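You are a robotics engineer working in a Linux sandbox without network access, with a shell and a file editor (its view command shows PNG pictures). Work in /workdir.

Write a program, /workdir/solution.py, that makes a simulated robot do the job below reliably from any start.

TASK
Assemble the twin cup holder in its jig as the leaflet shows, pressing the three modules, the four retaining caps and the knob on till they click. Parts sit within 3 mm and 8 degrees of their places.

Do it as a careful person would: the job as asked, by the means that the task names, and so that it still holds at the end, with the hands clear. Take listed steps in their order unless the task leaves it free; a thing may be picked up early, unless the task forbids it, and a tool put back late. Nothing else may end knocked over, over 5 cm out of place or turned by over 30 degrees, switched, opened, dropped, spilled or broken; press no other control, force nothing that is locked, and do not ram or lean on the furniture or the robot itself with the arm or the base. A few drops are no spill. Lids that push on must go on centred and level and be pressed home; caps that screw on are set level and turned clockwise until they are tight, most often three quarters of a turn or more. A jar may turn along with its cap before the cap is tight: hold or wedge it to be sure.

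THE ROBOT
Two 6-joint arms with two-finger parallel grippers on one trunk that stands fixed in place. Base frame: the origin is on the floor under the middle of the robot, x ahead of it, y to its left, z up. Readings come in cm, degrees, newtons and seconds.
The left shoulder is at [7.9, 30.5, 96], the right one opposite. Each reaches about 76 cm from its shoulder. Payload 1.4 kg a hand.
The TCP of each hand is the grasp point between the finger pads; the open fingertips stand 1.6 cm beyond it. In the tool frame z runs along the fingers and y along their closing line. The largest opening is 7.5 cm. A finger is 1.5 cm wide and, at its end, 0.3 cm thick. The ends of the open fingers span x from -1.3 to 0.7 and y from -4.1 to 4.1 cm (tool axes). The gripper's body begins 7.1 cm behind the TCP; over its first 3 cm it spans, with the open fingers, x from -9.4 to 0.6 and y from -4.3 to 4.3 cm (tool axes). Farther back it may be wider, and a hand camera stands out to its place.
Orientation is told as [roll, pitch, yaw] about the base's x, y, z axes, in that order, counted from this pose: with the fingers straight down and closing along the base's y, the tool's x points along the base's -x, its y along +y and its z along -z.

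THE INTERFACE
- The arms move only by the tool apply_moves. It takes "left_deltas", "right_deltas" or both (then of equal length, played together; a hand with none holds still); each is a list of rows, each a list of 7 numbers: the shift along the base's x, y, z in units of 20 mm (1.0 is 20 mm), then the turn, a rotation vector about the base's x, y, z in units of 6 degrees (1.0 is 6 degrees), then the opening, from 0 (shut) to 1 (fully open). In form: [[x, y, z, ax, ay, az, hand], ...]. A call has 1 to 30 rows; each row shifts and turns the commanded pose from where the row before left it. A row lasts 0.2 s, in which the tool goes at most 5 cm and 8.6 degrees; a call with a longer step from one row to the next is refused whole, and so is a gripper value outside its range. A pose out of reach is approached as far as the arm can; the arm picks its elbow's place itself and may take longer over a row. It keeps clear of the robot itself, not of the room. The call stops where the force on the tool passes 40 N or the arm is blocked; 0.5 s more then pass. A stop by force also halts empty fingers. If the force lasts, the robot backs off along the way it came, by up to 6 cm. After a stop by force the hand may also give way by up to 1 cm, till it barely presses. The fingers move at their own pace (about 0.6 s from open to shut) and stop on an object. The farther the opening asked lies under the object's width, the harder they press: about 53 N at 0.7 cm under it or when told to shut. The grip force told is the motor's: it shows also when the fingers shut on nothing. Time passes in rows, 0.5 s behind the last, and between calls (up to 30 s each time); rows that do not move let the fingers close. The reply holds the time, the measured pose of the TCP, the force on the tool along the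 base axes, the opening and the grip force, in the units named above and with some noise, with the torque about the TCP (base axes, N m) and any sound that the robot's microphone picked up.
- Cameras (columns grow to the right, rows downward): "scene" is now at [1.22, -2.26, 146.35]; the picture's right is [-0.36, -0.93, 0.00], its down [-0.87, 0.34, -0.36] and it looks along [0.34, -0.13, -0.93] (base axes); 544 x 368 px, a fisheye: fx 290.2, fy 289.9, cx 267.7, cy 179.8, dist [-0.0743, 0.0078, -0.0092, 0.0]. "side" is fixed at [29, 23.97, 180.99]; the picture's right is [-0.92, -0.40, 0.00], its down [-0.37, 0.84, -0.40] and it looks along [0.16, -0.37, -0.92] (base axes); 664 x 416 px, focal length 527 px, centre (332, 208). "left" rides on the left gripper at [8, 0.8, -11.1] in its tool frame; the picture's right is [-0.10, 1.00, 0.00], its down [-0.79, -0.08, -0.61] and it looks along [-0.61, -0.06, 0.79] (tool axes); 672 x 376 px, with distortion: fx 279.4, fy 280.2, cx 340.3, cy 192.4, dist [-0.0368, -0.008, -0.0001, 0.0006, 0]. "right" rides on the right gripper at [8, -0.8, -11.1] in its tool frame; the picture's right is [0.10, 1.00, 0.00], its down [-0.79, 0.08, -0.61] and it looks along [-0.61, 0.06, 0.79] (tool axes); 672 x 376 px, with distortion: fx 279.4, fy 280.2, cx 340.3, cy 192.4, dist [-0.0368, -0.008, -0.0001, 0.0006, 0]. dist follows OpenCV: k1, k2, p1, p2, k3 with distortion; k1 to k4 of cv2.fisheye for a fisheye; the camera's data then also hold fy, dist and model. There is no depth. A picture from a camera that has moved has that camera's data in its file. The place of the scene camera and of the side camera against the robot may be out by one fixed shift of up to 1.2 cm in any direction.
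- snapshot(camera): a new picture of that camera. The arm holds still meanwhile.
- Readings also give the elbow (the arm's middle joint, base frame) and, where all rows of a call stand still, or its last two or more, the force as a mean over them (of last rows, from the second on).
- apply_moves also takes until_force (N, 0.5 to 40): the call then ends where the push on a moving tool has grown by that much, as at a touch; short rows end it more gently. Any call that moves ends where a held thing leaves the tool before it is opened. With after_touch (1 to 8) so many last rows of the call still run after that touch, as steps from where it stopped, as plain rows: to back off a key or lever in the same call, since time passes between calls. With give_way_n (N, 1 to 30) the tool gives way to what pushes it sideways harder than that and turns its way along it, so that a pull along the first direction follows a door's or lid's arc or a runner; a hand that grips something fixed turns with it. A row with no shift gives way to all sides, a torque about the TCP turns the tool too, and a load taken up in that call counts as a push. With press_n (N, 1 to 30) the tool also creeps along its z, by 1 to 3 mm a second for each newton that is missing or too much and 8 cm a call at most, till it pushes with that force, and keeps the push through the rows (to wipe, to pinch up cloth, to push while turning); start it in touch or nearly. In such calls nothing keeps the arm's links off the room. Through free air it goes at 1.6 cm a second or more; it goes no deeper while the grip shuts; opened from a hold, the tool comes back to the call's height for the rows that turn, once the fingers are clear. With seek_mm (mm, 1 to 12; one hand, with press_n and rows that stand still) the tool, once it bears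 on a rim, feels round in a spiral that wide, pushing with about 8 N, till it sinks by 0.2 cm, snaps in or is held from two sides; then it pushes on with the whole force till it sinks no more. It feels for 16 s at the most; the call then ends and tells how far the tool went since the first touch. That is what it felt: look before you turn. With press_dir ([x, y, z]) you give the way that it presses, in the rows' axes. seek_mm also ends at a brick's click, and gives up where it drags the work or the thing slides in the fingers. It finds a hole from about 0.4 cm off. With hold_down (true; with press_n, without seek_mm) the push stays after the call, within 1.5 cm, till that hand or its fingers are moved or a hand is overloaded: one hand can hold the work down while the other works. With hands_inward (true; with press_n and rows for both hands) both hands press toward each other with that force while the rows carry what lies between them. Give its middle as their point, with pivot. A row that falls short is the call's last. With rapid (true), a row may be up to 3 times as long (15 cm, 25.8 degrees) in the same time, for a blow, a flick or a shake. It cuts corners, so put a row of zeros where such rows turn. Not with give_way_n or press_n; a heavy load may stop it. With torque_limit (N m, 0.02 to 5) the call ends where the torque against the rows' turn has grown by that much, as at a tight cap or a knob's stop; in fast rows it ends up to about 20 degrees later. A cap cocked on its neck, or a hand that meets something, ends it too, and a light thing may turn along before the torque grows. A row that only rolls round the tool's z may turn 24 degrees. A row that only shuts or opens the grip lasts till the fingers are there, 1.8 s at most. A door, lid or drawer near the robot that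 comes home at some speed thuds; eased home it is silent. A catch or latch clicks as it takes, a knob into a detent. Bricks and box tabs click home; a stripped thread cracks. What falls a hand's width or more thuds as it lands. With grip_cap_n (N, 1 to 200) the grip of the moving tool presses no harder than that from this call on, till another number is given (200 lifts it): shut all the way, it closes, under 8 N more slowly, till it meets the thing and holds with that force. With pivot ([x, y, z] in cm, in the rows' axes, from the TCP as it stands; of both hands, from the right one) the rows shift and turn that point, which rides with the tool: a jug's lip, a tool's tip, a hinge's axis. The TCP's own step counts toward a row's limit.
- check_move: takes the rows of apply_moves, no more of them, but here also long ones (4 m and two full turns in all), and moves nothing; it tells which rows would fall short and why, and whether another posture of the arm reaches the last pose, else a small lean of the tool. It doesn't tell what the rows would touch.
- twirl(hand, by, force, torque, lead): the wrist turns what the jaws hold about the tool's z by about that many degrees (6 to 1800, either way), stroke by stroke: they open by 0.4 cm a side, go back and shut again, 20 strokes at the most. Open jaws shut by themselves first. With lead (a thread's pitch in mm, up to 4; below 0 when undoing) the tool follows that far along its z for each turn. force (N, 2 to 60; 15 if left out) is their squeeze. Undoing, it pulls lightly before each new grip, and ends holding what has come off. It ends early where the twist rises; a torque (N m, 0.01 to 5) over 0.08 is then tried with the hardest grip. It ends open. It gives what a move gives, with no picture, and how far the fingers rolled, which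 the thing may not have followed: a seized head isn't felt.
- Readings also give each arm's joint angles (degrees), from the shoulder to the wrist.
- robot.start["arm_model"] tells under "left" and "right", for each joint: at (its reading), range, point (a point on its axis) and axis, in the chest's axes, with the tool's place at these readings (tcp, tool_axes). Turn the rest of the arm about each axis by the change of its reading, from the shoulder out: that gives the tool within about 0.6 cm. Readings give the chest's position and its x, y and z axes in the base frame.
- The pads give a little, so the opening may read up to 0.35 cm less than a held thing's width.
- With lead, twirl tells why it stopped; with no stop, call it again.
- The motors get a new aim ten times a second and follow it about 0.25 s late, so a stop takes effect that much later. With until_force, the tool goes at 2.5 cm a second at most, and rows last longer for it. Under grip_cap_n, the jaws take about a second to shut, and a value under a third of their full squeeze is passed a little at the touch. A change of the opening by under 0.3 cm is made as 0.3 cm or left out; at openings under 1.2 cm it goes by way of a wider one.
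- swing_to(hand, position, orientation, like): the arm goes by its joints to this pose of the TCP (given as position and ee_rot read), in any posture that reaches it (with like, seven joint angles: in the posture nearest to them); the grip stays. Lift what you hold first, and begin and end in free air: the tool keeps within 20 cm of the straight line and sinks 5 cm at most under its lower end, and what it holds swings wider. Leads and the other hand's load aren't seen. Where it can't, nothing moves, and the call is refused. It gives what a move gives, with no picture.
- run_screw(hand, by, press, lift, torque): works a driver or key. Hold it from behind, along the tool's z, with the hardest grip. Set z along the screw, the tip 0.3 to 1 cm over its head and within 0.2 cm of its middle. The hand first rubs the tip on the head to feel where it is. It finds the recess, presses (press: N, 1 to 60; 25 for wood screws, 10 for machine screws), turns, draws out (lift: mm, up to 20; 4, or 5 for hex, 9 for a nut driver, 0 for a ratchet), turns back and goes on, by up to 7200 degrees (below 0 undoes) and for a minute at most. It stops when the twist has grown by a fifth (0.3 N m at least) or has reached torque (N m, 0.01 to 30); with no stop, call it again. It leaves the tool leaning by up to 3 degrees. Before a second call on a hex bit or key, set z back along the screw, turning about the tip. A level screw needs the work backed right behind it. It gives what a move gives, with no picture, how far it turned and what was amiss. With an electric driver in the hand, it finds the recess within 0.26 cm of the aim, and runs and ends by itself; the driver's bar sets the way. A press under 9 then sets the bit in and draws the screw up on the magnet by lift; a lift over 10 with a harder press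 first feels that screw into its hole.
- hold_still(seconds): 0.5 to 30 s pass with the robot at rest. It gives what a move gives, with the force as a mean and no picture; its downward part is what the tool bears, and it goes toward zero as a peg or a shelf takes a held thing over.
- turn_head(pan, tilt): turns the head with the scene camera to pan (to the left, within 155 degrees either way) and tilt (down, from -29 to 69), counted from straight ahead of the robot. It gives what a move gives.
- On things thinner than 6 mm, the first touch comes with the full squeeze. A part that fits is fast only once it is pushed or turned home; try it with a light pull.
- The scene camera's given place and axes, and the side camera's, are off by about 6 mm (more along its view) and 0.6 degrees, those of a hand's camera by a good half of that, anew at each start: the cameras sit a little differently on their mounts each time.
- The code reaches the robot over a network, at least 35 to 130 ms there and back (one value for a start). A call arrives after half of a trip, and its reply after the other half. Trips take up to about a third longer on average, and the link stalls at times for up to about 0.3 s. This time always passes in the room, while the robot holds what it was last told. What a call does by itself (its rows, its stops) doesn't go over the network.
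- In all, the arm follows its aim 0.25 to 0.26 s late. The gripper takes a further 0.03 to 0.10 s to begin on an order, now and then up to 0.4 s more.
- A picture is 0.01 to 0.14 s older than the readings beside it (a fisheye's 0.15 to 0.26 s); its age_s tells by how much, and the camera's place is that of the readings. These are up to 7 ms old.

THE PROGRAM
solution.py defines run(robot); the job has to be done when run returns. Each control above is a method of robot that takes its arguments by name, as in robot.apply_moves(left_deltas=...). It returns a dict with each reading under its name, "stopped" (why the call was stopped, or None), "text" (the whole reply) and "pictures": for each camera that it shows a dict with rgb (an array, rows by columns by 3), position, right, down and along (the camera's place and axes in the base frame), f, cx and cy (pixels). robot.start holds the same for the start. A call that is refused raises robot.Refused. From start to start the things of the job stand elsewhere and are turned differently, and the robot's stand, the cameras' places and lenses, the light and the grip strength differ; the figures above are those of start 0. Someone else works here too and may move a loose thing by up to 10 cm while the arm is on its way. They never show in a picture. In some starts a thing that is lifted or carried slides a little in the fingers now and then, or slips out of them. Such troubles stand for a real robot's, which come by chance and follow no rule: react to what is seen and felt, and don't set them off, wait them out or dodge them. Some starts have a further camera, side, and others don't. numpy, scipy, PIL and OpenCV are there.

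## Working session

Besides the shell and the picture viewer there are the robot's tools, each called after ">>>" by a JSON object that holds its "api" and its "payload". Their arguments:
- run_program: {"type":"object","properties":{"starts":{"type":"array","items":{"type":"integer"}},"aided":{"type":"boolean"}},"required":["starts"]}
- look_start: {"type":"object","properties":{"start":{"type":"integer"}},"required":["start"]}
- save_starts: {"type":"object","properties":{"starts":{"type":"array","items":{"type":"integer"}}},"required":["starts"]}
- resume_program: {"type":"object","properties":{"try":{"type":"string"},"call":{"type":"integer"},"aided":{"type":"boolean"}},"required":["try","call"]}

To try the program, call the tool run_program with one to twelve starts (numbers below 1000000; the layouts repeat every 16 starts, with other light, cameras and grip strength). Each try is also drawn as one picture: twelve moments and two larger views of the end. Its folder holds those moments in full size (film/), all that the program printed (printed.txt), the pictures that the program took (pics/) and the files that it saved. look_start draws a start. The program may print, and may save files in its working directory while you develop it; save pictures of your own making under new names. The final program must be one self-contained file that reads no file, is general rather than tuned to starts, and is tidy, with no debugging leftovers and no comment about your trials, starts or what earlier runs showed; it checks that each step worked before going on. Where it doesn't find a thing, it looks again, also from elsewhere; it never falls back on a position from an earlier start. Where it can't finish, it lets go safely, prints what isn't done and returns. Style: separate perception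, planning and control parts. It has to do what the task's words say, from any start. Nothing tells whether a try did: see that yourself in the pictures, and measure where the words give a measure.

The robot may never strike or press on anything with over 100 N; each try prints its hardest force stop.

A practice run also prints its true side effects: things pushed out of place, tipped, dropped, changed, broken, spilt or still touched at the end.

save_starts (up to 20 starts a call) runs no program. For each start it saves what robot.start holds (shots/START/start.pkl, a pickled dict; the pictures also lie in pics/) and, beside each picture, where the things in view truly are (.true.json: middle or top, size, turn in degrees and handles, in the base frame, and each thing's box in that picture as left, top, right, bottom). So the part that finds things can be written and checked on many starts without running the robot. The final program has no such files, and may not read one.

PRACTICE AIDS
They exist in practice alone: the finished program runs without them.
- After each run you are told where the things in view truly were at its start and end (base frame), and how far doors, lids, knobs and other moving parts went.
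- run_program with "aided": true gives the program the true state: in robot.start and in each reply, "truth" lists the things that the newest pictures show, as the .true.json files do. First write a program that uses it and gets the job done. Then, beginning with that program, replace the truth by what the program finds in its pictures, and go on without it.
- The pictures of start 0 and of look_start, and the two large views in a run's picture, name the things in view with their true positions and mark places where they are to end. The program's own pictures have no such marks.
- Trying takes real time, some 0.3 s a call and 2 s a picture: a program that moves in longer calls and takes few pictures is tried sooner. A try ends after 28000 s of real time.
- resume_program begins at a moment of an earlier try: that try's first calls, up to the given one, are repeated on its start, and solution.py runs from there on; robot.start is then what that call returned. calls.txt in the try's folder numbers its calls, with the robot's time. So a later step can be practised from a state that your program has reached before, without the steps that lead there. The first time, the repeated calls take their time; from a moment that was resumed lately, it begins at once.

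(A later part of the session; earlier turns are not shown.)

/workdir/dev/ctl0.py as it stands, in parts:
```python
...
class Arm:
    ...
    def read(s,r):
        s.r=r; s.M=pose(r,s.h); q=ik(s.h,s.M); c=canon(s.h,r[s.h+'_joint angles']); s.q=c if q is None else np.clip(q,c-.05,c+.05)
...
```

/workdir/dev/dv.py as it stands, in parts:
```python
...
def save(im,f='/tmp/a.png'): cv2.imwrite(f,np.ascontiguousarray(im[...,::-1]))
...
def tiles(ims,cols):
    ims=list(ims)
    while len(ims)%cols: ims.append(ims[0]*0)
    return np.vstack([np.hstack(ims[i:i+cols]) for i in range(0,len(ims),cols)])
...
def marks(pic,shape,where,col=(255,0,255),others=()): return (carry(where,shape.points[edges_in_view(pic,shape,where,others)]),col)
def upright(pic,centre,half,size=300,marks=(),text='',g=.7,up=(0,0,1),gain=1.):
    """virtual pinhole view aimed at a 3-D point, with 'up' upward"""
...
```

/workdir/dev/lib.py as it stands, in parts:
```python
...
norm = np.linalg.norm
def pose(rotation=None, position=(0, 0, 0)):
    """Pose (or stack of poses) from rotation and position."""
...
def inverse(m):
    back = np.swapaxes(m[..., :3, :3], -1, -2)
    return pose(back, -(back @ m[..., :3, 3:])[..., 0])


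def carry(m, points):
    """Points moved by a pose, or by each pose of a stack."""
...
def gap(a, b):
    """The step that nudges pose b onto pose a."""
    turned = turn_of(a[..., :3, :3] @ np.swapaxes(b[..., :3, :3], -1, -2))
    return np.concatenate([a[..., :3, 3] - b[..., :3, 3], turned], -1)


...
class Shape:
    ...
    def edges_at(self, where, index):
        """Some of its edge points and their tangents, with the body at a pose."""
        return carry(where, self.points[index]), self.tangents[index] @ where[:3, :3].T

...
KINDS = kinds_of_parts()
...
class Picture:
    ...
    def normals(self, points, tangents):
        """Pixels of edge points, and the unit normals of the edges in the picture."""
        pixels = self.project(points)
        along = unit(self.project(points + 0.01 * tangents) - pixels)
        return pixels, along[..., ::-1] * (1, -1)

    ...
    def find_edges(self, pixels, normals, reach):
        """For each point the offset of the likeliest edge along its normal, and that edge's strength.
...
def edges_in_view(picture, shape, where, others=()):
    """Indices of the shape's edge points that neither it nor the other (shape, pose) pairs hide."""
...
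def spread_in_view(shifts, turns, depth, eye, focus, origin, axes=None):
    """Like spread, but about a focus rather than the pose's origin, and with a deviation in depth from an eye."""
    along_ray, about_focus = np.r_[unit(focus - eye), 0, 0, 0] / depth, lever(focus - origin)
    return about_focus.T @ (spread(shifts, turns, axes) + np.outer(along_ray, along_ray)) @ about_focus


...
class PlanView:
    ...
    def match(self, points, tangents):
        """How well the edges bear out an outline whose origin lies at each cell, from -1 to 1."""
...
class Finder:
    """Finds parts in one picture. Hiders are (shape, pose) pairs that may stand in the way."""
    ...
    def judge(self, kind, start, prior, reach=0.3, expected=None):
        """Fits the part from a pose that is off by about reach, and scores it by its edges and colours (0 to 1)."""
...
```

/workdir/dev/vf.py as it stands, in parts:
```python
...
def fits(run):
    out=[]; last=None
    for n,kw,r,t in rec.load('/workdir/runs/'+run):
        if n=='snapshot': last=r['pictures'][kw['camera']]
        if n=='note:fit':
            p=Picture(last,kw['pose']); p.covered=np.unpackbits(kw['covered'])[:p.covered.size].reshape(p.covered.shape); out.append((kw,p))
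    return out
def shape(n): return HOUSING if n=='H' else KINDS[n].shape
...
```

View /tmp/a.png

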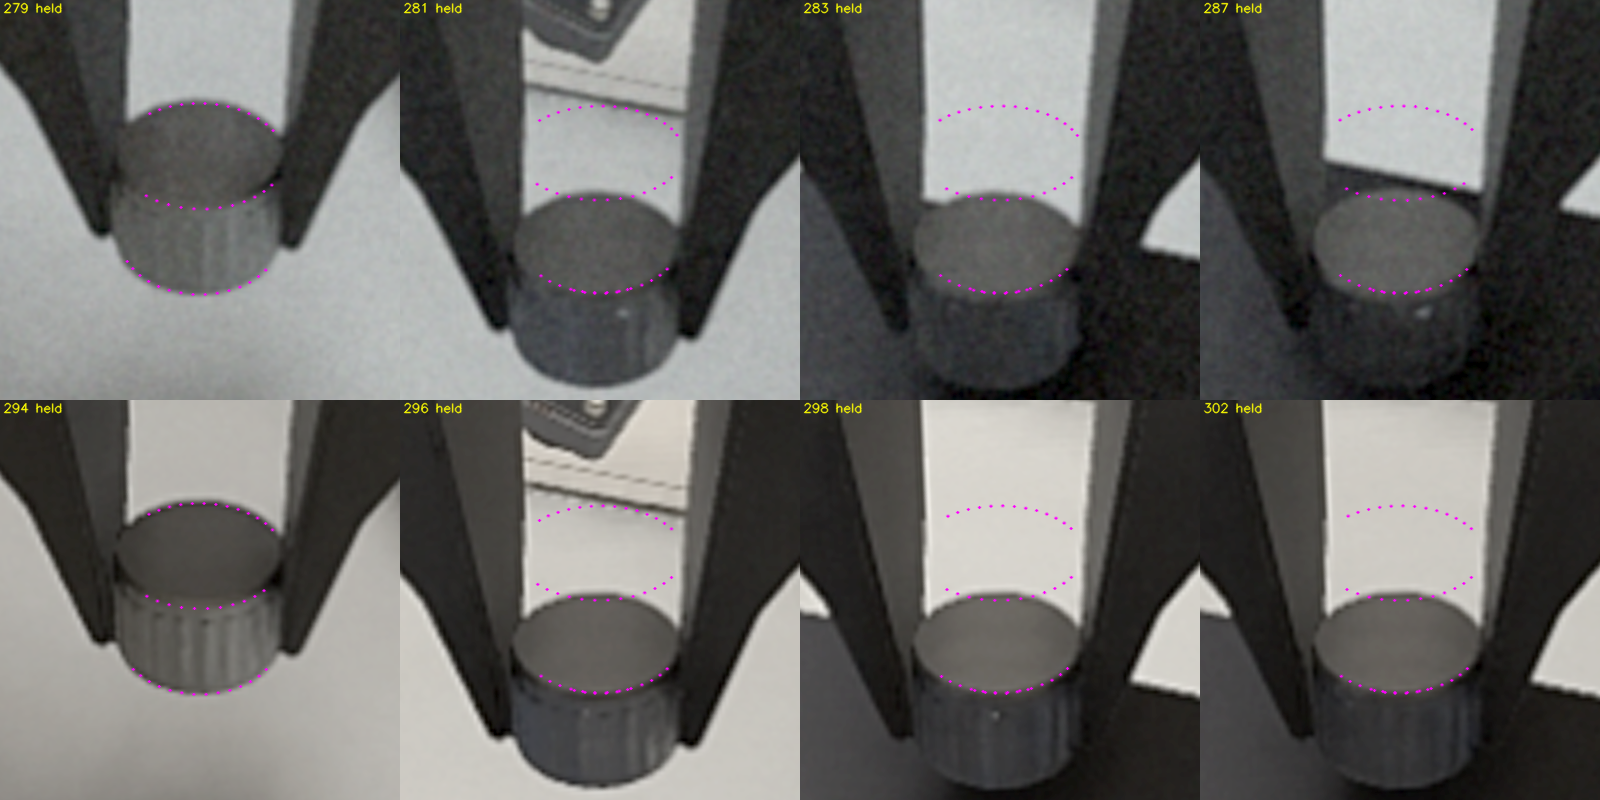

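```bash
cd /workdir/dev; sed -n 1,165p src/47*; grep -n "def dump" -A14 *.py src/* | head -40
```

```text
# ======================================================================================
# Perception: finding the parts
# ======================================================================================

# For each colour its span of hues, its least saturation and its least chroma.
HUES = {"orange": (5, 36, 0.33, 20), "yellow": (40, 68, 0.33, 16), "green": (100, 170, 0.22, 8),
        "blue": (190, 240, 0.33, 22)}
COLOURS = ["plain", "dark", *HUES]


def colour_map(picture):
    """Each pixel's index in COLOURS and its brightness, both judged against the light table."""
    tone = cv2.GaussianBlur(picture.tone, (0, 0), 0.7)
    few = tone[::4, ::4].reshape(-1, 3)
    grey = few.mean(1)
    white = np.median(few[(np.ptp(few, axis=1) < 0.35 * grey) & (grey >= np.median(grey))], 0)
    hue, saturation, value = cv2.split(cv2.cvtColor(tone * (white.mean() / white), cv2.COLOR_RGB2HSV))
    around = cv2.morphologyEx(cv2.resize(value, None, fx=0.25, fy=0.25, interpolation=cv2.INTER_AREA),
                              cv2.MORPH_CLOSE, np.ones((25, 25), np.uint8))
    brightness = value / np.maximum(cv2.resize(around, value.shape[::-1]), 0.8 * white.mean())
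    colours = (brightness < 0.52).astype(np.uint8)
    for name, (low, high, vivid, chroma) in HUES.items():
        colours[(saturation > vivid) & (saturation * value > chroma) & (hue > low) & (hue < high)] = COLOURS.index(name)
    return colours, brightness


@dataclass(eq=False)
class Sighting:
    kind: Kind
    fit: Fit
    score: float
    distance: float
    margin: float = 1.0     # by how much it beats the best unlike pose

    @property
    def middle(self):
        return carry(self.fit.pose, self.kind.shape.centre)

    @property
    def sound(self):
        return self.fit.support > 0.55 and self.score > 0.25

    def depth_doubt(self, eye):
        """The likely error of its place, as a vector along the line of sight: its size tells little of its distance."""
        return unit(self.middle - eye) * self.distance ** 2 / (650 * self.kind.shape.radius)

    def on_table(self, eye):
        """Its pose at rest on the table, brought there along the line of sight as far as that is in doubt."""
        doubt, drop = self.depth_doubt(eye), settled(self.kind, self.fit.pose)[2, 3] - self.fit.pose[2, 3]
        return settled(self.kind, shift(*doubt * doubt[2] * drop / (doubt[2] ** 2 + 0.05 ** 2)) @ self.fit.pose)


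class Finder:
    """Finds parts in one picture. Hiders are (shape, pose) pairs that may stand in the way."""

    def __init__(self, picture, hiders=()):
        self.picture, self.hiders = picture, list(hiders)
        self.colours, self.brightness = colour_map(picture)
        self.edges = edge_field(picture.tone.mean(2), picture.covered == 0, 0.015, True)

    @property
    def eye(self):
        return self.picture.pose[:3, 3]

    def _skin_in_view(self, shape, poses):
        """For a stack of poses: the pixels of the skin points, the area each shows, and the colour there."""
        points = carry(poses, shape.skin)
        toward = self.eye - points
        depth = -toward @ self.picture.pose[:3, 2]
        facing = np.maximum((shape.skin_normals @ np.swapaxes(poses[..., :3, :3], -1, -2) * toward).sum(-1), 0)
        area = facing * (shape.prisms[0].spacing * self.picture.focal[0]) ** 2 / np.maximum(depth, 1) ** 3
        pixels = self.picture.project(points)
        index = np.clip(pixels + 0.5, 0, self.picture.size - 1).astype(int)
        return pixels, area * self.picture.shows(pixels, 1), self.colours[index[..., 1], index[..., 0]]

    @staticmethod
    def _agreement(shape, area, seen):
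        """The share of the main colour's area that shows it, and a bonus or malus for the other colours."""
        main = shape.prisms[0].colour
        shares = []
        for colour in dict.fromkeys(p.colour for p in shape.prisms):
            own = area * (shape.colours == colour)
            right = seen == COLOURS.index(colour) if colour in (main, "blue", "dark") else seen != COLOURS.index(main)
            if colour == main == "plain":
                right = seen <= 1
            shares.append(((own * right).sum(-1) / np.maximum(own.sum(-1), 1e-6), own.sum(-1) / (area.sum(-1) + 1e-6)))
        return shares[0][0], sum((share - 0.7) * np.minimum(12 * part, 0.5) for share, part in shares[1:])

    def _in_the_way(self, shape, where):
        return [(other, there) for other, there in self.hiders
                if segment_gap(there[:3, 3], self.eye, where[:3, 3]) < other.radius + shape.radius + 1]

    def _bare_skin(self, shape, where):
        """As _skin_in_view for one pose, but without what the body itself or others hide."""
        pixels, area, seen = self._skin_in_view(shape, where)
        for other, there in [(shape, where), *self._in_the_way(shape, where)]:
            facing, into = np.flatnonzero(area > 0), inverse(there)
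            area[facing[other.hides(carry(into @ where, shape.skin[facing]), carry(into, self.eye))]] = 0
        return pixels, area, seen

    def sees(self, kind, where):
        """Whether most of a part at that pose would be in view."""
        shape = kind.shape
        if not self.picture.shows(self.picture.project(carry(where, shape.centre)), 0) and not kind.flat:
            return False
        in_view = edges_in_view(self.picture, shape, where, self._in_the_way(shape, where))
        return len(in_view) > 0.6 * len(shape.seen_edges(carry(inverse(where), self.eye)))

    def judge(self, kind, start, prior, reach=0.3, expected=None):
        """Fits the part from a pose that is off by about reach, and scores it by its edges and colours (0 to 1)."""
        shape = kind.shape
        distance = norm(carry(start, shape.centre) - self.eye)
        first = np.clip(reach * self.picture.focal[0] / distance, 3, 12)
        reaches = (*np.rint(np.geomspace(first, 2, 3 + int(first > 5) + int(first > 8))), 2)
        fit = fit_edges(self.picture, shape, start, prior, self._in_the_way(shape, start), reaches, expected)
        share, bonus = self._agreement(shape, *self._bare_skin(shape, fit.pose)[1:])
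        in_view = min(1.0, fit.count / (0.6 * len(shape.seen_edges(carry(inverse(fit.pose), self.eye))) + 1))
        if kind.stud:
            share *= 0.6 + 0.4 * self.end_agrees(kind, fit.pose)
        return Sighting(kind, fit, (fit.support * share + 0.5 * bonus) * in_view, distance)

    def mark(self, kind, where):
        """How many pixels speak for a two-faced part lying that way round, less those against.

        That is told by the bezel's window, by a shaft that stands out, or by a patch that is bluer than the body.
        """
        picture, shape = self.picture, kind.shape
        x, y, z = np.abs(shape.points.T)
        telling = (x < 1.5) & (y < 5.4) & (z > 0.7) if kind.flat else z > shape.prisms[0].high + 0.1
        if telling.any():
            index = edges_in_view(picture, shape, where, self._in_the_way(shape, where))
            index = index[telling[index]]
            if not len(index):
                return 0.0
            pixels, normals = picture.normals(*shape.edges_at(where, index))
            offsets, strength = picture.find_edges(pixels, normals, 2)
            return 2 * (((np.abs(offsets) < 1.2) & (strength > EDGE_FLOOR)) - 0.5).sum()
        pixels, area, _ = self._bare_skin(shape, where)
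        tone = picture.sample(picture.tone, pixels) + 10
        blueness = (tone[:, 2] - tone[:, 0]) / tone.sum(1)
        body, patch = area * (shape.colours == kind.colour), area * (shape.colours != kind.colour)
        excess = patch @ blueness / (patch.sum() + 1e-6) - body @ blueness / (body.sum() + 1e-6)
        return patch.sum() * np.clip(excess / 0.015 - 1, -0.4, 1.5)

    def end_agrees(self, kind, where):
        """How well the end of a small round part that faces the camera looks as it should: blank, or with a hole."""
        picture, radius = self.picture, kind.shape.vertices[:, 0].max()
        toward = unit(self.eye - where[:3, 3])
        facing = where[:3, 2] @ toward
        if abs(facing) < 0.3:
            return 0.5
        middle = carry(where, (0, 0, kind.height * (facing > 0)))
        across = unit(np.cross(where[:3, 2], toward))
        pixels, normals = picture.normals(middle + np.outer(np.linspace(-0.4, 0.4, 5) * radius, across), across)
        reach = 0.6 * radius * abs(facing) * picture.focal[0] / norm(self.eye - middle)
        blank = (picture.find_edges(pixels, normals, max(round(reach - 0.5), 1))[1] < 2 * EDGE_FLOOR).mean()
        return blank if facing > 0 else 1 - blank

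    def _edge_match(self, pixels, normals, edges):
        """How well a field of edges bears out an outline, at each of a stack of places in the picture."""
        columns, rows = np.clip(pixels + 0.5, 0, self.picture.size - 1).astype(int).T
        angles = 2 * np.arctan2(normals[:, 1], normals[:, 0])
        return (np.cos(angles) @ edges[0][rows, columns] + np.sin(angles) @ edges[1][rows, columns]) / len(normals)

    def aligned(self, kind, where, reach):
dbg.py:12:def dump(tag,p,*bodies):
dbg.py-13-    if ROBOT[0] is None: return ''
dbg.py-14-    ROBOT[0].note('fit',what=tag,pose=p.pose,covered=np.packbits(p.covered),bodies=list(bodies)); N[0]+=1
dbg.py-15-    return f'#{N[0]-1}'
```

```bash
cd /workdir/dev; cat lib.py; cat > t20.py <<'E'
from vf import *
for run,a,b in (('028_start106',279,281),('030_start330',294,296)):
    F=fits(run); (k0,p0),(k1,p1)=F[a],F[b]
    kind=KINDS['knob']; start=p1.pose@inverse(p0.pose)@k0['bodies'][0][1]
    f=Finder(p1,[]); pinch=carry(start,(0,0,.85))
    pr=spread_in_view(np.array([.15,.15,.15])*1.5,0.2,0.02,f.eye,pinch,start[:3,3])
    ims=[upright(p1,carry(start,kind.shape.centre),2.5,400,[marks(p1,kind.shape,start)],'start')]
    for reach in (0.35,0.25,0.15,0.1):
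        fit=f.judge(kind,start,pr,reach).fit
        print(run,reach,fit.support,fit.count,gap(fit.pose,start))
        ims.append(upright(p1,carry(start,kind.shape.centre),2.5,400,[marks(p1,kind.shape,fit.pose)],str(reach)))
    i=edges_in_view(p1,kind.shape,start); px,n=p1.normals(*kind.shape.edges_at(start,i)); print(np.c_[kind.shape.points[i],*p1.find_edges(px,n,2)].round(3).T[2:].round(3).tolist())
save(tiles(ims,5))
E
python t20.py
```

```text
"""Assembles the twin cup holder in its jig, in the order of the leaflet.

The file has five parts: geometry and models, perception, planning, control, and the job itself.
Lengths are in cm and angles in degrees unless a name says otherwise; poses are 4 x 4 matrices.
"""
import itertools
import sys; sys.path.insert(0,'/workdir/dev'); from dbg import log, dump  #dbg
from contextlib import suppress
from copy import copy
from dataclasses import dataclass, field

import cv2
import numpy as np
from scipy.spatial.transform import Rotation

# ======================================================================================
# Geometry
# ======================================================================================

DEG = np.pi / 180
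X_AXIS, Y_AXIS, Z_AXIS = np.eye(3)
TABLE_Z = 74.0
norm = np.linalg.norm


def pose(rotation=None, position=(0, 0, 0)):
    """Pose (or stack of poses) from rotation and position."""
    rotation = np.eye(3) if rotation is None else np.asarray(rotation)
    position = np.asarray(position, float)
    out = np.zeros(np.broadcast_shapes(rotation.shape[:-2], position.shape[:-1]) + (4, 4))
    out[..., :3, :3], out[..., :3, 3], out[..., 3, 3] = rotation, position, 1
    return out


def shift(x=0.0, y=0.0, z=0.0):
    return pose(None, (x, y, z))


def inverse(m):
    back = np.swapaxes(m[..., :3, :3], -1, -2)
    return pose(back, -(back @ m[..., :3, 3:])[..., 0])


def carry(m, points):
    """Points moved by a pose, or by each pose of a stack."""
    points = np.asarray(points, float)
    if points.ndim == 1:
        return m[..., :3, :3] @ points + m[..., :3, 3]
    offset = m[:3, 3] if m.ndim == 2 else m[..., None, :3, 3]
    return points @ np.swapaxes(m[..., :3, :3], -1, -2) + offset


def rot(axis, angle):
    """Rotation (or stack of rotations) about the coordinate axis with that index."""
    angle = np.asarray(angle, float) * DEG
    i, j = (axis + 1) % 3, (axis + 2) % 3
    out = np.zeros(angle.shape + (3, 3))
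    out[..., axis, axis] = 1
    out[..., i, i] = out[..., j, j] = np.cos(angle)
    out[..., j, i] = np.sin(angle)
    out[..., i, j] = -out[..., j, i]
    return out


def turn(vector):
    return Rotation.from_rotvec(np.asarray(vector, float) * DEG).as_matrix()


def turn_of(rotation):
    return Rotation.from_matrix(rotation).as_rotvec() / DEG


def nudge(m, step):
    """Pose shifted by step[:3] and turned about its origin by step[3:], in the outer axes."""
    return pose(turn(step[3:]) @ m[:3, :3], m[:3, 3] + step[:3])


def gap(a, b):
    """The step that nudges pose b onto pose a."""
    turned = turn_of(a[..., :3, :3] @ np.swapaxes(b[..., :3, :3], -1, -2))
    return np.concatenate([a[..., :3, 3] - b[..., :3, 3], turned], -1)


def lever(arm):
    """Matrix that gives a body's step at a point from its step at another point, arm before it."""
    out = np.eye(6)
    out[:3, 3:] = np.cross(np.eye(3), arm).T * DEG
    return out


def lifted(m, height):
    return shift(z=height) @ m


def unit(v):
    v = np.asarray(v, float)
    return v / np.maximum(norm(v, axis=-1, keepdims=True), 1e-12)


def heading(m):
    return np.arctan2(m[1, 0], m[0, 0]) / DEG


# ======================================================================================
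# Models: shapes
# ======================================================================================

def rectangle(x0, x1, y0, y1):
    return np.array([(x0, y0), (x1, y0), (x1, y1), (x0, y1)], float)


def arc(radius, start, end, centre=(0, 0), step=7.5):
    angles = np.linspace(start, end, int(np.ceil(abs(end - start) / step)) + 1) * DEG
    return np.c_[np.cos(angles), np.sin(angles)] * radius + centre


def circle(radius, centre=(0, 0), step=7.5):
    return arc(radius, 0, 360, centre, step)[:-1]


def rounded(half_x, half_y, radius):
    corners = [(1, 1), (-1, 1), (-1, -1), (1, -1)]
    return np.vstack([arc(radius, 90 * k, 90 * k + 90, (u * (half_x - radius), v * (half_y - radius)), 15)
                      for k, (u, v) in enumerate(corners)])


class Prism:
    """An outline with holes (all counter-clockwise), drawn out along z from low to high.

    Its lower rim may be bevelled. The frame places it in the shape that it belongs to.
    """

    def __init__(self, outline, low, high, colour, holes=(), frame=None, bevel=0.0, spacing=0.2):
        self.loops = [np.asarray(outline, float)] + [np.asarray(h, float)[::-1] for h in holes]
        self.low, self.high, self.colour, self.bevel, self.spacing = low, high, colour, bevel, spacing
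        self.frame = np.eye(4) if frame is None else frame
        self.corner = self.loops[0].min(0) - 1.0
        size = self.loops[0].max(0) + 1.0 - self.corner
        self.cell = max(size.max() / 900, 0.015)
        solid = np.zeros((size[::-1] / self.cell).astype(int) + 1, np.uint8)
        cv2.fillPoly(solid, [np.int32((loop - self.corner) / self.cell * 16) for loop in self.loops], 1, shift=4)
        outside, inside = (cv2.distanceTransform(m, cv2.DIST_L2, 5) for m in (1 - solid, solid))
        self.field = (outside - inside + solid) * self.cell

    def _flat_distance(self, places):
        cells = (places - self.corner) / self.cell
        inner = np.clip(cells, 0, np.array(self.field.shape[::-1]) - 1)
        index = (inner + 0.5).astype(int)
        return self.field[index[..., 1], index[..., 0]] + norm(cells - inner, axis=-1) * self.cell

    def distance(self, points):
        """Signed distance of points (in the shape's frame) from the prism."""
        local = (points - self.frame[:3, 3]) @ self.frame[:3, :3]
        flat, below = self._flat_distance(local[..., :2]), self.low - local[..., 2]
        found = np.maximum(flat, np.maximum(below, local[..., 2] - self.high))
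        return np.maximum(found, (flat + below + self.bevel) * 0.707) if self.bevel else found

    def _rim(self):
        """Points along the outline and the holes, with the direction and the outward normal there."""
        for loop in self.loops:
            sides = np.roll(loop, -1, 0) - loop
            ends = np.cumsum(norm(sides, axis=1))
            places = np.arange(self.spacing / 2, ends[-1], self.spacing)
            for place, k in zip(places, np.searchsorted(ends, places)):
                along = unit(np.r_[sides[k], 0])
                yield np.r_[loop[k] + sides[k], 0] - along * (ends[k] - place), along, np.cross(along, Z_AXIS)

    def _heights(self):
        low = self.low + self.bevel
        count = max(1, round((self.high - low) / self.spacing))
        return low + (np.arange(count) + 0.5) / count * (self.high - low)

    def _placed(self, rows, vectors):
        rows = np.array(rows, float)
        rows[:, :3 * vectors] = (rows[:, :3 * vectors].reshape(-1, 3) @ self.frame[:3, :3].T).reshape(len(rows), -1)
        rows[:, :3] += self.frame[:3, 3]
        return rows

    def edges(self):
        """Rows of point, tangent, the normals of the two faces that meet there, and 1 if the edge is round."""
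        rows = []
        for point, along, out in self._rim():
            under = unit(out - Z_AXIS) if self.bevel else -Z_AXIS
            rows.append(np.r_[point + self.high * Z_AXIS, along, out, Z_AXIS, 0])
            rows.append(np.r_[point + (self.low + self.bevel) * Z_AXIS, along, out, under, 0])
            if self.bevel:
                rows.append(np.r_[point + self.low * Z_AXIS - self.bevel * out, along, under, -Z_AXIS, 0])
        for loop in self.loops:
            outs = np.cross(unit(np.c_[np.roll(loop, -1, 0) - loop, np.zeros(len(loop))]), Z_AXIS)
            for k, point in enumerate(loop):
                smooth = outs[k] @ outs[k - 1] > 0.8
                rows += [np.r_[point, z, Z_AXIS, outs[k], outs[k - 1], smooth] for z in self._heights()]
        return self._placed(rows, 4)

    def skin(self):
        """Rows of point and normal, spread over the faces."""
        rows = [np.r_[point + z * Z_AXIS, out] for point, _, out in self._rim() for z in self._heights()]
        low, high = self.loops[0].min(0), self.loops[0].max(0)
        lines = [np.linspace(a, b, 2 * max(1, round((b - a) / self.spacing)) + 1)[1::2] for a, b in zip(low, high)]
        grid = np.stack(np.meshgrid(*lines), -1).reshape(-1, 2)
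        rows += [[*place, z, 0, 0, up] for place in grid[self._flat_distance(grid) < -0.05]
                 for z, up in ((self.high, 1), (self.low, -1))]
        return self._placed(rows, 2)

    def vertices(self):
        return carry(self.frame, np.vstack([np.c_[self.loops[0], np.full(len(self.loops[0]), z)]
                                            for z in (self.low, self.high)]))


class Shape:
    """A rigid body made of prisms, with the edges and the coloured skin that a camera can see of it."""

    def __init__(self, *prisms):
        self.prisms = prisms
        self.vertices = np.vstack([p.vertices() for p in prisms])
        self.centre = (self.vertices.min(0) + self.vertices.max(0)) / 2
        self.radius = norm(self.vertices - self.centre, axis=1).max()
        skins = [p.skin() for p in prisms]
        rows, colours = np.vstack(skins), np.repeat([p.colour for p in prisms], [len(s) for s in skins])
        outer = self.distance(rows[:, :3] + 0.04 * rows[:, 3:]) > 0.02
        self.skin, self.skin_normals, self.colours = rows[outer, :3], rows[outer, 3:], colours[outer]
        self._sample()

    def _sample(self):
        rows = np.vstack([p.edges() for p in self.prisms])
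        # Edges that lie within the body or in a flat part of its skin don't show.
        first, second = rows[:, 6:9], rows[:, 9:12]
        probes = [rows[:, :3] + 0.06 * unit(v) for v in (first + second, first - second, second - first)]
        buried = np.array([self.distance(p) < 0 for p in probes])
        sharp = (first * second).sum(1) < 0.5
        rows = rows[~buried[0] & ((buried[1] == buried[2]) | ~sharp)]
        self.points, self.tangents = rows[:, :3], rows[:, 3:6]
        self.normals, self.round = rows[:, 6:12].reshape(-1, 2, 3), rows[:, 12] > 0

    def distance(self, points):
        return np.min([p.distance(points) for p in self.prisms], axis=0)

    def edges_at(self, where, index):
        """Some of its edge points and their tangents, with the body at a pose."""
        return carry(where, self.points[index]), self.tangents[index] @ where[:3, :3].T

    def hides(self, points, eye):
        """Which of the points the body hides from the eye (all in the shape's frame)."""
        rays = unit(eye - points)
        middle = ((self.centre - points) * rays).sum(1)
        chord = self.radius ** 2 - (norm(self.centre - points, axis=1) ** 2 - middle ** 2)
        near = np.flatnonzero((chord > 0) & (middle > -self.radius))
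        hidden = np.zeros(len(points), bool)
        travelled = np.maximum(middle[near] - np.sqrt(chord[near]), 0.08)
        end = middle[near] + np.sqrt(chord[near])
        for _ in range(40):
            if not len(near):
                break
            free = self.distance(points[near] + rays[near] * travelled[:, None])
            hidden[near] = free < -0.02
            travelled = travelled + np.maximum(free, 0.06)
            going = ~hidden[near] & (travelled < end)
            near, travelled, end = near[going], travelled[going], end[going]
        return hidden

    def seen_edges(self, eye):
        """Indices of the edge points that show from the eye."""
        facing = (self.normals * unit(eye - self.points)[:, None]).sum(2) > 0
        index = np.flatnonzero(np.where(self.round, facing[:, 0] != facing[:, 1], facing.any(1)))
        return index[~self.hides(self.points[index], eye)]


class Stencil(Shape):
    """A body that is matched in pictures by the upper rims of its first prism alone."""

    def _sample(self):
        rows = self.prisms[0].edges()
        rows = rows[rows[:, 11] > 0.9]
        self.points, self.tangents = rows[:, :3], rows[:, 3:6]

    def seen_edges(self, eye):
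        return np.arange(len(self.points))


# ======================================================================================
# Models: the robot
# ======================================================================================
# Joints are counted alike for both arms: azimuth, shoulder, elbow, wrist pitch, wrist side, roll.

HANDS = ("left", "right")
SIDE = {"left": 1, "right": -1}
BASE = {hand: np.array([6.0, 30.0 * side, 96.0]) for hand, side in SIDE.items()}
SHOULDER_OUT, UPPER_ARM, FOREARM, WRIST, HAND, TCP_OUT = 2.0, 26.4, 25.22, 7.4, 16.64, 4.39
ELBOW_STRAIGHT = 13.79
JOINT_LOW = np.array([-148, -88, ELBOW_STRAIGHT, -88, -88, -118.0])
JOINT_HIGH = np.array([148, 118, 175, 88, 88, 118.0])
STIFFNESS = np.array([80, 80, 80, 10, 10, 10.0]) * DEG      # N m per degree
LINK_GIVE = 0.022                                           # cm per N that the links yield, unseen by the readings
FINGERS_DOWN = np.diag([-1.0, 1.0, -1.0])
MAX_OPENING = 7.5
TIP = np.array([0.05, 0.0, 1.6])                            # middle of the fingertips, in the tool frame
TIP_EDGE = np.array([0.55, 0.0, 1.58])                      # their edge that touches first when the hand leans
PAD = np.array([0.05, 0.0, 1.2])                            # where the fingertips pinch a part


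def links(hand, q):
    """Shoulder, elbow, pitch joint and wrist centre, the frame of the wrist link, and the tool's pose."""
    azimuth, shoulder, elbow, pitch, side, roll = np.moveaxis(np.asarray(q, float), -1, 0)
    plane = rot(2, azimuth)
    p1 = BASE[hand] + plane[..., 0] * SHOULDER_OUT
    p2 = p1 + (plane @ rot(1, shoulder))[..., 2] * UPPER_ARM
    p3 = p2 + (plane @ rot(1, shoulder + elbow - ELBOW_STRAIGHT))[..., 2] * FOREARM
    wrist = plane @ rot(1, shoulder + elbow + pitch - 180)
    p4 = p3 - wrist[..., 2] * WRIST
    palm = wrist @ rot(0, side) @ rot(2, roll)
    return (p1, p2, p3, p4), wrist, pose(palm @ FINGERS_DOWN, p4 + palm @ np.array([-TCP_OUT, 0, -HAND]))


def forward(hand, q):
    return links(hand, q)[2]


def backward(hand, tool, least_bend=None):
    """Joint angles for a tool pose or a stack of them.

    Out of reach they are NaN or, if the elbow's least bend is given, those that come nearest.
    """
    palm = tool[..., :3, :3] @ FINGERS_DOWN
    centre = tool[..., :3, 3] - palm @ np.array([-TCP_OUT, 0, -HAND]) - BASE[hand]
    azimuth = np.arctan2(centre[..., 1], centre[..., 0]) / DEG
    rest = rot(2, -azimuth) @ palm
    side = np.arcsin(np.clip(-rest[..., 1, 2], -1, 1))
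    lean = np.arctan2(rest[..., 0, 2], rest[..., 2, 2])
    roll = np.arctan2(rest[..., 1, 0], rest[..., 1, 1])
    out = np.hypot(centre[..., 0], centre[..., 1]) - SHOULDER_OUT + WRIST * np.sin(lean)
    up = centre[..., 2] + WRIST * np.cos(lean)
    with np.errstate(invalid="ignore"):
        bend = np.arccos((out ** 2 + up ** 2 - UPPER_ARM ** 2 - FOREARM ** 2) / (2 * UPPER_ARM * FOREARM))
    if least_bend is not None:
        bend = np.fmax(bend, least_bend * DEG)
    shoulder = np.arctan2(out, up) - np.arctan2(FOREARM * np.sin(bend), UPPER_ARM + FOREARM * np.cos(bend))
< truncated lines 337-2947 >
...else 3.5)
            self.trying = arm.hand, planned
            hidden = space.blind(hover, carry(planned, PAD)) or not self._hover_shows(arm, part, hover, opening)
            if hidden and not self._view(part, hands=[arm.hand]):
                raise Setback(f"a {part.kind.name} is hidden from the {arm.hand} hand")
            if part.kind.two_faced and part.certainty < 0.2:
                self.scout.inspect(part)
                continue
            change = gap(part.pose @ move.grasp, planned)
            if not gripping:
                move.grasp = inverse(part.pose) @ shift(*change[:3]) @ planned
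            cost = self.hands.space(part).cost(move.hand, (part.pose @ move.grasp)[None], opening)[0]
            if norm(change[:3]) < 1.5 and norm(change[3:]) < 12 and cost < NEVER:
                if hidden:
                    self.hands.travel(arm, hover, opening=opening)
                    self.watcher.anchor(arm, arm.look())
                return arm, move
        raise Setback(f"no grasp of a {part.kind.name} holds good")

    @staticmethod
    def _descend(arm, tool, point, pauses=(1.8,)):
        """Comes down on a pose from above, and pauses at some heights to aim a point on the tool."""
        for height in pauses:
            arm.slide(lifted(tool, height))
            arm.trim(shift(*point), lifted(tool, height) @ shift(*point), 0.2)
        arm.slide(tool, 0.15)
        short = carry(arm.tool, point)[2] - carry(tool, point)[2]
        if short > 0.25:
            arm.lower(point, short, 0.3)

    def _drag(self, arm, part, move):
        """Draws a part along stretch by stretch, harder where it sticks, and not on if the fingers slip off it."""
        start, way, length = part.pose @ move.grasp, unit(move.drag), norm(move.drag)
        tip = TIP - np.sign(start[2, 1]) * Y_AXIS * move.width / 2
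        weight, pull = move.weight, 1.0
        self._descend(arm, lifted(start, 0.3), tip)
        arm.lower(tip, 0.8, min(weight + 0.8, 2.0))
        start = lifted(start, (carry(arm.tool, tip) - carry(start, tip))[2])
        log(' on', move.weight, gap(arm.tool @ shift(*tip), part.pose @ move.grasp @ shift(*tip)))  #dbg
        for _ in range(10):
            before = carry(arm.tool, tip) - carry(start, tip)
            if before @ way > length - 0.4 or before[2] < -0.9:
                break
            stretch = min(length - before @ way, 2.0)
            tools = straight(arm.tool, shift(*way * (before @ way + stretch)) @ lifted(start, -0.06 * weight), 0.6)
            arm.push(arm.readings_for(tools), [weight * DOWN + pull * way] * len(tools), tip)
            log(' dragged', pull, gap(arm.tool @ shift(*tip), start @ shift(*tip)), move.drag)  #dbg
            if (carry(arm.tool, tip) - carry(start, tip) - before) @ way < stretch / 2:
                pull = min(pull + 1.5, 7.0)
        arm.relax()
        arm.rise(HOVER)
        lane = np.vstack([carry(part.pose, part.kind.shape.skin[::3]) + way * far for far in np.arange(0, length, 0.7)])
        for other in self.world.loose():
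            if other is not part and other.kind.shape.distance(carry(inverse(other.pose), lane)).min() < 0:
                self._lose(other, other.middle)
        self._lose(part, part.middle + 0.6 * move.drag)
        self.world.failures.append(self.trying)

    def _pick(self, arm, part, move):
        tool = part.pose @ move.grasp
        self._descend(arm, tool, PAD, (1.8, 1.1) if part.kind.flat else (1.8,))
        if part.kind.flat:
            arm.lower(PAD, max(arm.tool[2, 3] - tool[2, 3], 0) + 0.1, 0.7)
        log(' at', gap(tool @ shift(*PAD), arm.tool @ shift(*PAD)))  #dbg
        held = inverse(arm.tool) @ part.pose
        arm.set_grip(0)
        log(' grip', arm.width, move.width)  #dbg
        if abs(arm.width + 0.12 - move.width) > 0.3:
            arm.set_grip(move.width + OPENING_MARGIN)
            arm.rise(HOVER)
            raise Setback(f"the grip missed a {part.kind.name}")
        return Hold(arm, part, pinched(held, move.grasp), arm.width)

    @staticmethod
    def _release(hold):
        hold.part.pose = hold.now
        hold.arm.set_grip(hold.width + 0.1 + RELEASE_MARGIN)
        hold.arm.rise(HOVER)

    def _set_down(self, hold, goal):
        arm, kind = hold.arm, hold.part.kind
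        tool = goal @ inverse(hold.pose)
        self.hands.travel(arm, lifted(tool, 2.0), hold)
        arm.slide(tool, 0.15)
        arm.lower(hold.pose[:3, 3], hold.now[2, 3] - goal[2, 3] + 0.1, 0.5)
        log(' set', gap(hold.now, goal))  #dbg
        self._release(hold)
        hold.part.pose = settled(kind, hold.part.pose, carry(goal, kind.shape.vertices)[:, 2].min())
        if kind.stud and goal[2, 2] < 0.99:     # it may roll
            hold.part.certainty = 0.0

    def _put_back(self, hold, origin):
        """Ends a hold after a setback: the part goes back where it came from, unless it has left the fingers."""
        hold.pose = hold.first
        for _ in range(4):
            if hold.firm:
                with suppress(Halted):
                    self._set_down(hold, origin)
        if not hold.arm.grip:
            self._lose(hold.part, carry(hold.now, hold.part.kind.shape.centre))
            self._release(hold)

    def _poke(self, part, goal, forces):
        """Presses a part that sits in its place down with the fingertips; gives the arm that did it."""
        kind, space = part.kind, self.hands.space(part)
        body = kind.shape.prisms[0].vertices()
        top = kind.shape.skin[np.abs(kind.shape.skin[:, 2] - body[:, 2].max()) < 0.05].mean(0)
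        shaft, proud = kind.height - top[2], max(part.pose[2, 3] - goal[2, 3], 0)
        opening = 0.95 * (shaft > 0.5)
        options = [(*plan_poke(space, hand, carry(lifted(goal, 0.3), top), opening), hand) for hand in HANDS]
        cost, tool, hand = min(options, key=lambda option: option[0])
        if cost >= NEVER:
            raise Setback(f"a {kind.name} can't be pressed home")
        arm, tool = self.hands.arms[hand], lifted(tool, proud - 0.3)
        self.trying = hand, tool
        self.hands.travel(arm, lifted(tool, shaft + 1.5), opening=opening)
        self.watcher.anchor(arm, arm.look(), [(kind.shape, part.pose)], part)
        arm.trim(shift(*TIP_EDGE), lifted(tool, shaft + 0.5) @ shift(*TIP_EDGE), 0.1)
        if opening:
            arm.slide(arm.arc(tool, TIP_EDGE, 0.5), 0.1)
        arm.lower(TIP_EDGE, arm.tool[2, 3] - tool[2, 3] + 0.2, 1.0)
        arm.lower(TIP_EDGE, arm.tool[2, 3] - tool[2, 3] + proud + 0.1, 3.0)
        log(' poke', hand, cost, lean_of(tool), carry(inverse(goal) @ arm.tool, TIP_EDGE) - top)  #dbg
        off = carry(inverse(goal) @ arm.tool, TIP_EDGE) - top
        if off[2] > -0.3 and norm(off[:2]) < 1.2:
            arm.press(TIP_EDGE, forces, carry(goal, top)[2])
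        arm.rise(HOVER)
        return arm

    def _check(self, arm, part, place):
        """The step from its place of a part that was let go there. If need be it looks again from elsewhere."""
        step = self.watcher.in_place(arm, part, place) if arm else None
        for bearing in (0, 60, -60):
            if step is None and (arm := self.hands.face(part.middle, 18, bearing, -5)):
                step = self.watcher.in_place(arm, part, place)
        if step is None:
            raise self._lose(part, part.middle)
        return step

    def _seat(self, arm, part, place, clicks):
        """Sees that a part that sits in its place is home, and presses it there if not. Else it stays loose."""
        kind = part.kind
        goal = most_like(kind, self.world.housing @ kind.places[place], part.pose)
        proud, askew = (0.17, 2.5) if kind.name == "ring" else (0.2 if kind.clicks else 0.3, 6.0)
        for pokes in range(4):
            if kind.clicks and self.hands.clicks > clicks:
                break
            step = self._check(arm, part, place)
            part.pose = nudge(goal, step)
            if step[2] < proud and norm(step[3:]) < askew and pokes >= 2 * kind.clicks:
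                break
            if pokes == 3 or kind.name in ("ring", "bezel"):
                part.stuck = True
                raise Setback(f"a {kind.name} won't go home")
            arm = self._poke(part, goal, CLICK_FORCES if kind.clicks else (6,))
        part.pose, part.place = goal, place

    def _carry(self, arm, part, move):
        kind, clicks = part.kind, self.hands.clicks
        if move.place is not None:      # of the part's like turns, take the one that ends as its place is turned
            spin = inverse(move.goal) @ self.world.housing @ kind.places[move.place]
            part.pose, move.goal, move.grasp = part.pose @ spin, move.goal @ spin, inverse(spin) @ move.grasp
        hold, origin, part.stuck = self._pick(arm, part, move), part.pose, False
        try:
            arm.rise(4.0)
            if not self.watcher.in_hand(hold, arm.look(), 1.5) and kind.flat:
                raise Setback(f"a {kind.name} does not sit in the fingers as it should")
            if move.place is None:
                self._set_down(hold, move.goal)
                return
            self.trying = arm.hand, move.goal @ move.grasp
            Fitter(hold, move, self.hands, self.watcher).insert()
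            self._release(hold)
        except Setback:
            self._put_back(hold, origin)
            raise
        self._seat(arm, part, move.place, clicks)

    def advance(self, part):
        """Makes the next move on a part's way into the housing. What fails is tried another way next time."""
        self.trying, place = None, self.world.place_under(part)
        try:
            if place is not None and not part.stuck:
                self._seat(None, part, place, self.hands.clicks)
            else:
                arm, move = self._approach(part)
                (self._carry if move.drag is None else self._drag)(arm, part, move)
        except Setback:
            part.setbacks += 1
            part.certainty *= not part.kind.stud
            self.world.failures += filter(None, [self.trying])
            raise
# ======================================================================================
# The job
# ======================================================================================

class Job:
    """Works through the leaflet."""

    MOVES_PER_PART = 24

    def __init__(self, robot):
        arms = {hand: Arm(robot, hand) for hand in HANDS}
        for arm in arms.values():
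            arm.take_over()
        self.world = World(find_housing(robot, arms))
        self.hands, self.watcher = Hands(arms, self.world), Watcher(self.world)
        self.scout = Scout(self.hands, self.watcher)
        self.handler = Handler(self.hands, self.watcher, self.scout)

    def _next_part(self, kind):
        """The loose part of a kind that lies best. One that has gone astray is searched for first."""
        world, place, self.handler.lost_at = self.world, self.handler.lost_at, None
        if world.missing(kind) and (place is not None or not world.loose(kind)):
            self.scout.search(kind, place)
        if not world.loose(kind):
            raise Impasse(f"a {kind.name} is nowhere to be seen")
        return min(world.loose(kind),
                   key=lambda part: (not part.aloft, part.setbacks // 2, norm(part.middle - world.housing[:3, 3])))

    def fit_one(self, kind):
        """Brings one more part of a kind into the housing."""
        wanted, trouble = len(self.world.free_places(kind)) - 1, "it takes too many moves"
        for _ in range(self.MOVES_PER_PART):
            try:
                self.handler.advance(self._next_part(kind))
            except Setback as setback:
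                log('SETBACK', repr(setback))  #dbg
                trouble = setback
            if len(self.world.free_places(kind)) == wanted:
                return
        raise Impasse(f"a {kind.name} does not get into the housing ({trouble})")

    def assemble(self):
        self.scout.take_stock()
        for kind in KINDS.values():
            while self.world.free_places(kind):
                self.fit_one(kind)

    def remaining(self):
        return ", ".join(f"{count} x {kind.name}" for kind in KINDS.values()
                         if (count := len(self.world.free_places(kind))))

    def withdraw(self):
        """Takes both hands clear of the work."""
        for _ in range(3):
            with suppress(Halted):
                self.hands.park()


def run(robot):
    try:
        job = Job(robot)
    except (Impasse, Setback) as trouble:
        print(f"Nothing is assembled: {trouble}.")
        return
    try:
        job.assemble()
        print("The cup holder is assembled.")
    except (Impasse, Setback) as trouble:
        print(f"Not finished: {trouble}. Still to be fitted: {job.remaining()}.")
    job.withdraw()
028_start106 0.35 0.38095238095238093 42 [ 0.02  0.04  0.04 -0.03  0.04  0.  ]
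028_start106 0.25 0.38095238095238093 42 [ 0.02  0.04  0.04 -0.03  0.04  0.  ]
028_start106 0.15 0.36585365853658536 41 [ 0.01  0.04  0.04 -0.03  0.04  0.  ]
028_start106 0.1 0.36585365853658536 41 [ 0.01  0.04  0.04 -0.03  0.04  0.  ]
[[1.5, 1.5, 1.5, 1.5, 1.5, 1.5, 1.5, 1.5, 1.5, 1.5, 1.5, 1.5, 1.5, 0.1, 0.1, 0.1, 1.5, 0.1, 1.5, 0.1, 1.5, 0.1, 1.5, 0.1, 1.5, 0.1, 1.5, 0.1, 1.5, 0.1, 1.5, 0.1, 1.5, 0.1, 1.5, 0.1, 1.5, 0.1, 1.5, 0.1], [-0.341, -0.496, -0.521, -0.559, -0.778, -0.777, -0.752, -0.953, -0.99, -0.936, -1.114, -1.017, -0.877, -0.899, -0.683, -0.573, 1.468, -0.493, -0.824, -0.288, -0.215, -0.12, 1.739, -0.122, -0.423, -0.072, -0.255, -0.007, -2.0, 0.006, -0.265, 0.078, -0.366, 0.097, -0.078, 0.073, -2.0, -0.048, 1.669, -0.006], [0.262, 0.305, 0.28, 0.271, 0.237, 0.234, 0.233, 0.246, 0.244, 0.237, 0.278, 0.279, 0.285, 0.312, 0.339, 0.341, 0.02, 0.312, 0.033, 0.277, 0.027, 0.328, 0.055, 0.324, 0.023, 0.353, 0.037, 0.353, 0.0, 0.317, 0.017, 0.289, 0.035, 0.293, 0.059, 0.293, 0.0, 0.28, 0.159, 0.245]]
030_start330 0.35 0.34210526315789475 38 [ 0.03  0.01  0.04 -0.02  0.04 -0.  ]
030_start330 0.25 0.34210526315789475 38 [ 0.03  0.01  0.04 -0.02  0.04 -0.  ]
030_start330 0.15 0.358974358974359 39 [0.02 0.   0.03 0.01 0.02 0.  ]
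030_start330 0.1 0.358974358974359 39 [0.02 0.   0.03 0.01 0.02 0.  ]
[[1.5, 1.5, 1.5, 1.5, 1.5, 1.5, 1.5, 1.5, 1.5, 1.5, 1.5, 1.5, 1.5, 0.1, 0.1, 1.5, 0.1, 1.5, 0.1, 1.5, 0.1, 1.5, 0.1, 1.5, 0.1, 1.5, 0.1, 1.5, 0.1, 1.5, 0.1, 1.5, 0.1, 1.5, 0.1, 1.5, 0.1, 0.1], [-0.573, -0.689, -0.79, -0.813, -0.918, -0.799, -0.988, -0.842, -0.805, -0.938, -0.892, -0.833, -0.889, -0.457, -0.353, 1.624, -0.264, -2.0, -0.109, -0.451, -0.001, -0.425, 0.068, -0.455, 0.088, -0.214, -0.015, -0.323, 0.034, -0.292, 0.042, -0.227, 0.045, -0.148, -0.076, -0.53, -0.178, -0.166], [0.368, 0.364, 0.309, 0.305, 0.309, 0.281, 0.325, 0.295, 0.289, 0.325, 0.299, 0.307, 0.322, 0.394, 0.372, 0.111, 0.36, 0.0, 0.463, 0.028, 0.43, 0.045, 0.393, 0.073, 0.39, 0.055, 0.434, 0.041, 0.384, 0.05, 0.389, 0.049, 0.374, 0.077, 0.379, 0.053, 0.359, 0.332]]
```

View /tmp/a.png

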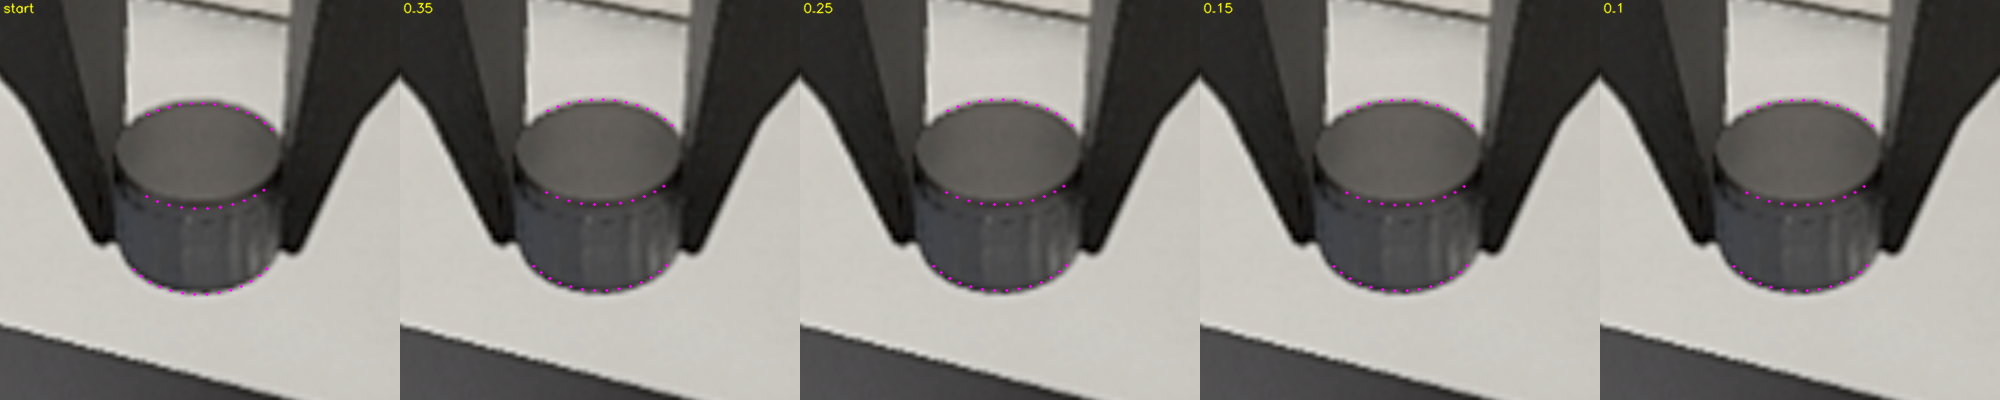

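```bash
cd /workdir/dev; cat > t21.py <<'E'
import glob,re,numpy as np
ev=[]
for d in sorted(glob.glob('/workdir/runs/02[0-9]_start*')+glob.glob('/workdir/runs/030_start*')):
    try: L=open(d+'/out.txt').read().split('\n')
    except: continue
    kind=None
    for i,l in enumerate(L):
        m=re.match(r'\d+ plan (.*?) (left|right)',l)
        if m: kind=m.group(1)
        m=re.match(r'(\d+)   slipped (\S+) (\S+)',l)
        if m and kind in('knob','cap','dimmer','lamp','charger','grip finger'):
            h=re.match(r'\d+   held #(\d+) (\S+) (\d+) \[(.*)\]',L[i+1])
            if not h: continue
            v=np.array(list(map(float,h.group(4).split())))
            if np.linalg.norm(v[:3])>0.3: ev.append(f"{d.split('/')[-1]}:{h.group(1)}"); print(d.split('/')[-1],kind,m.group(1),m.group(2),m.group(3),'#'+h.group(1),h.group(2),v[:3])
open('/tmp/ev.txt','w').write('+'.join(ev))
E
python t21.py
```

```text
025_start66 grip finger 285 .41 .61 #69 .61 [ 0.5  -0.05  0.33]
027_start89 grip finger 444 .37 .41 #109 .37 [ 0.29 -0.13  0.19]
027_start97 grip finger 403 .29 .55 #87 .55 [-0.58 -0.05 -0.39]
028_start100 grip finger 365 .55 .74 #83 .74 [ 0.51 -0.04  0.35]
028_start106 knob 1331 .34 .54 #281 .54 [-0.95  0.02 -0.64]
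028_start112 lamp 889 .50 .78 #180 .78 [-0.4   0.02 -0.27]
030_start316 charger 1084 .42 .64 #210 .64 [-0.48  0.   -0.31]
030_start318 charger 976 .34 .69 #191 .69 [-0.33  0.   -0.22]
030_start330 knob 1508 .34 .56 #296 .56 [-0.96  0.02 -0.64]
```

```bash
cd /workdir/dev; python vf.py $(cat /tmp/ev.txt) 2.5 1 300
```

```text
(no output)
```

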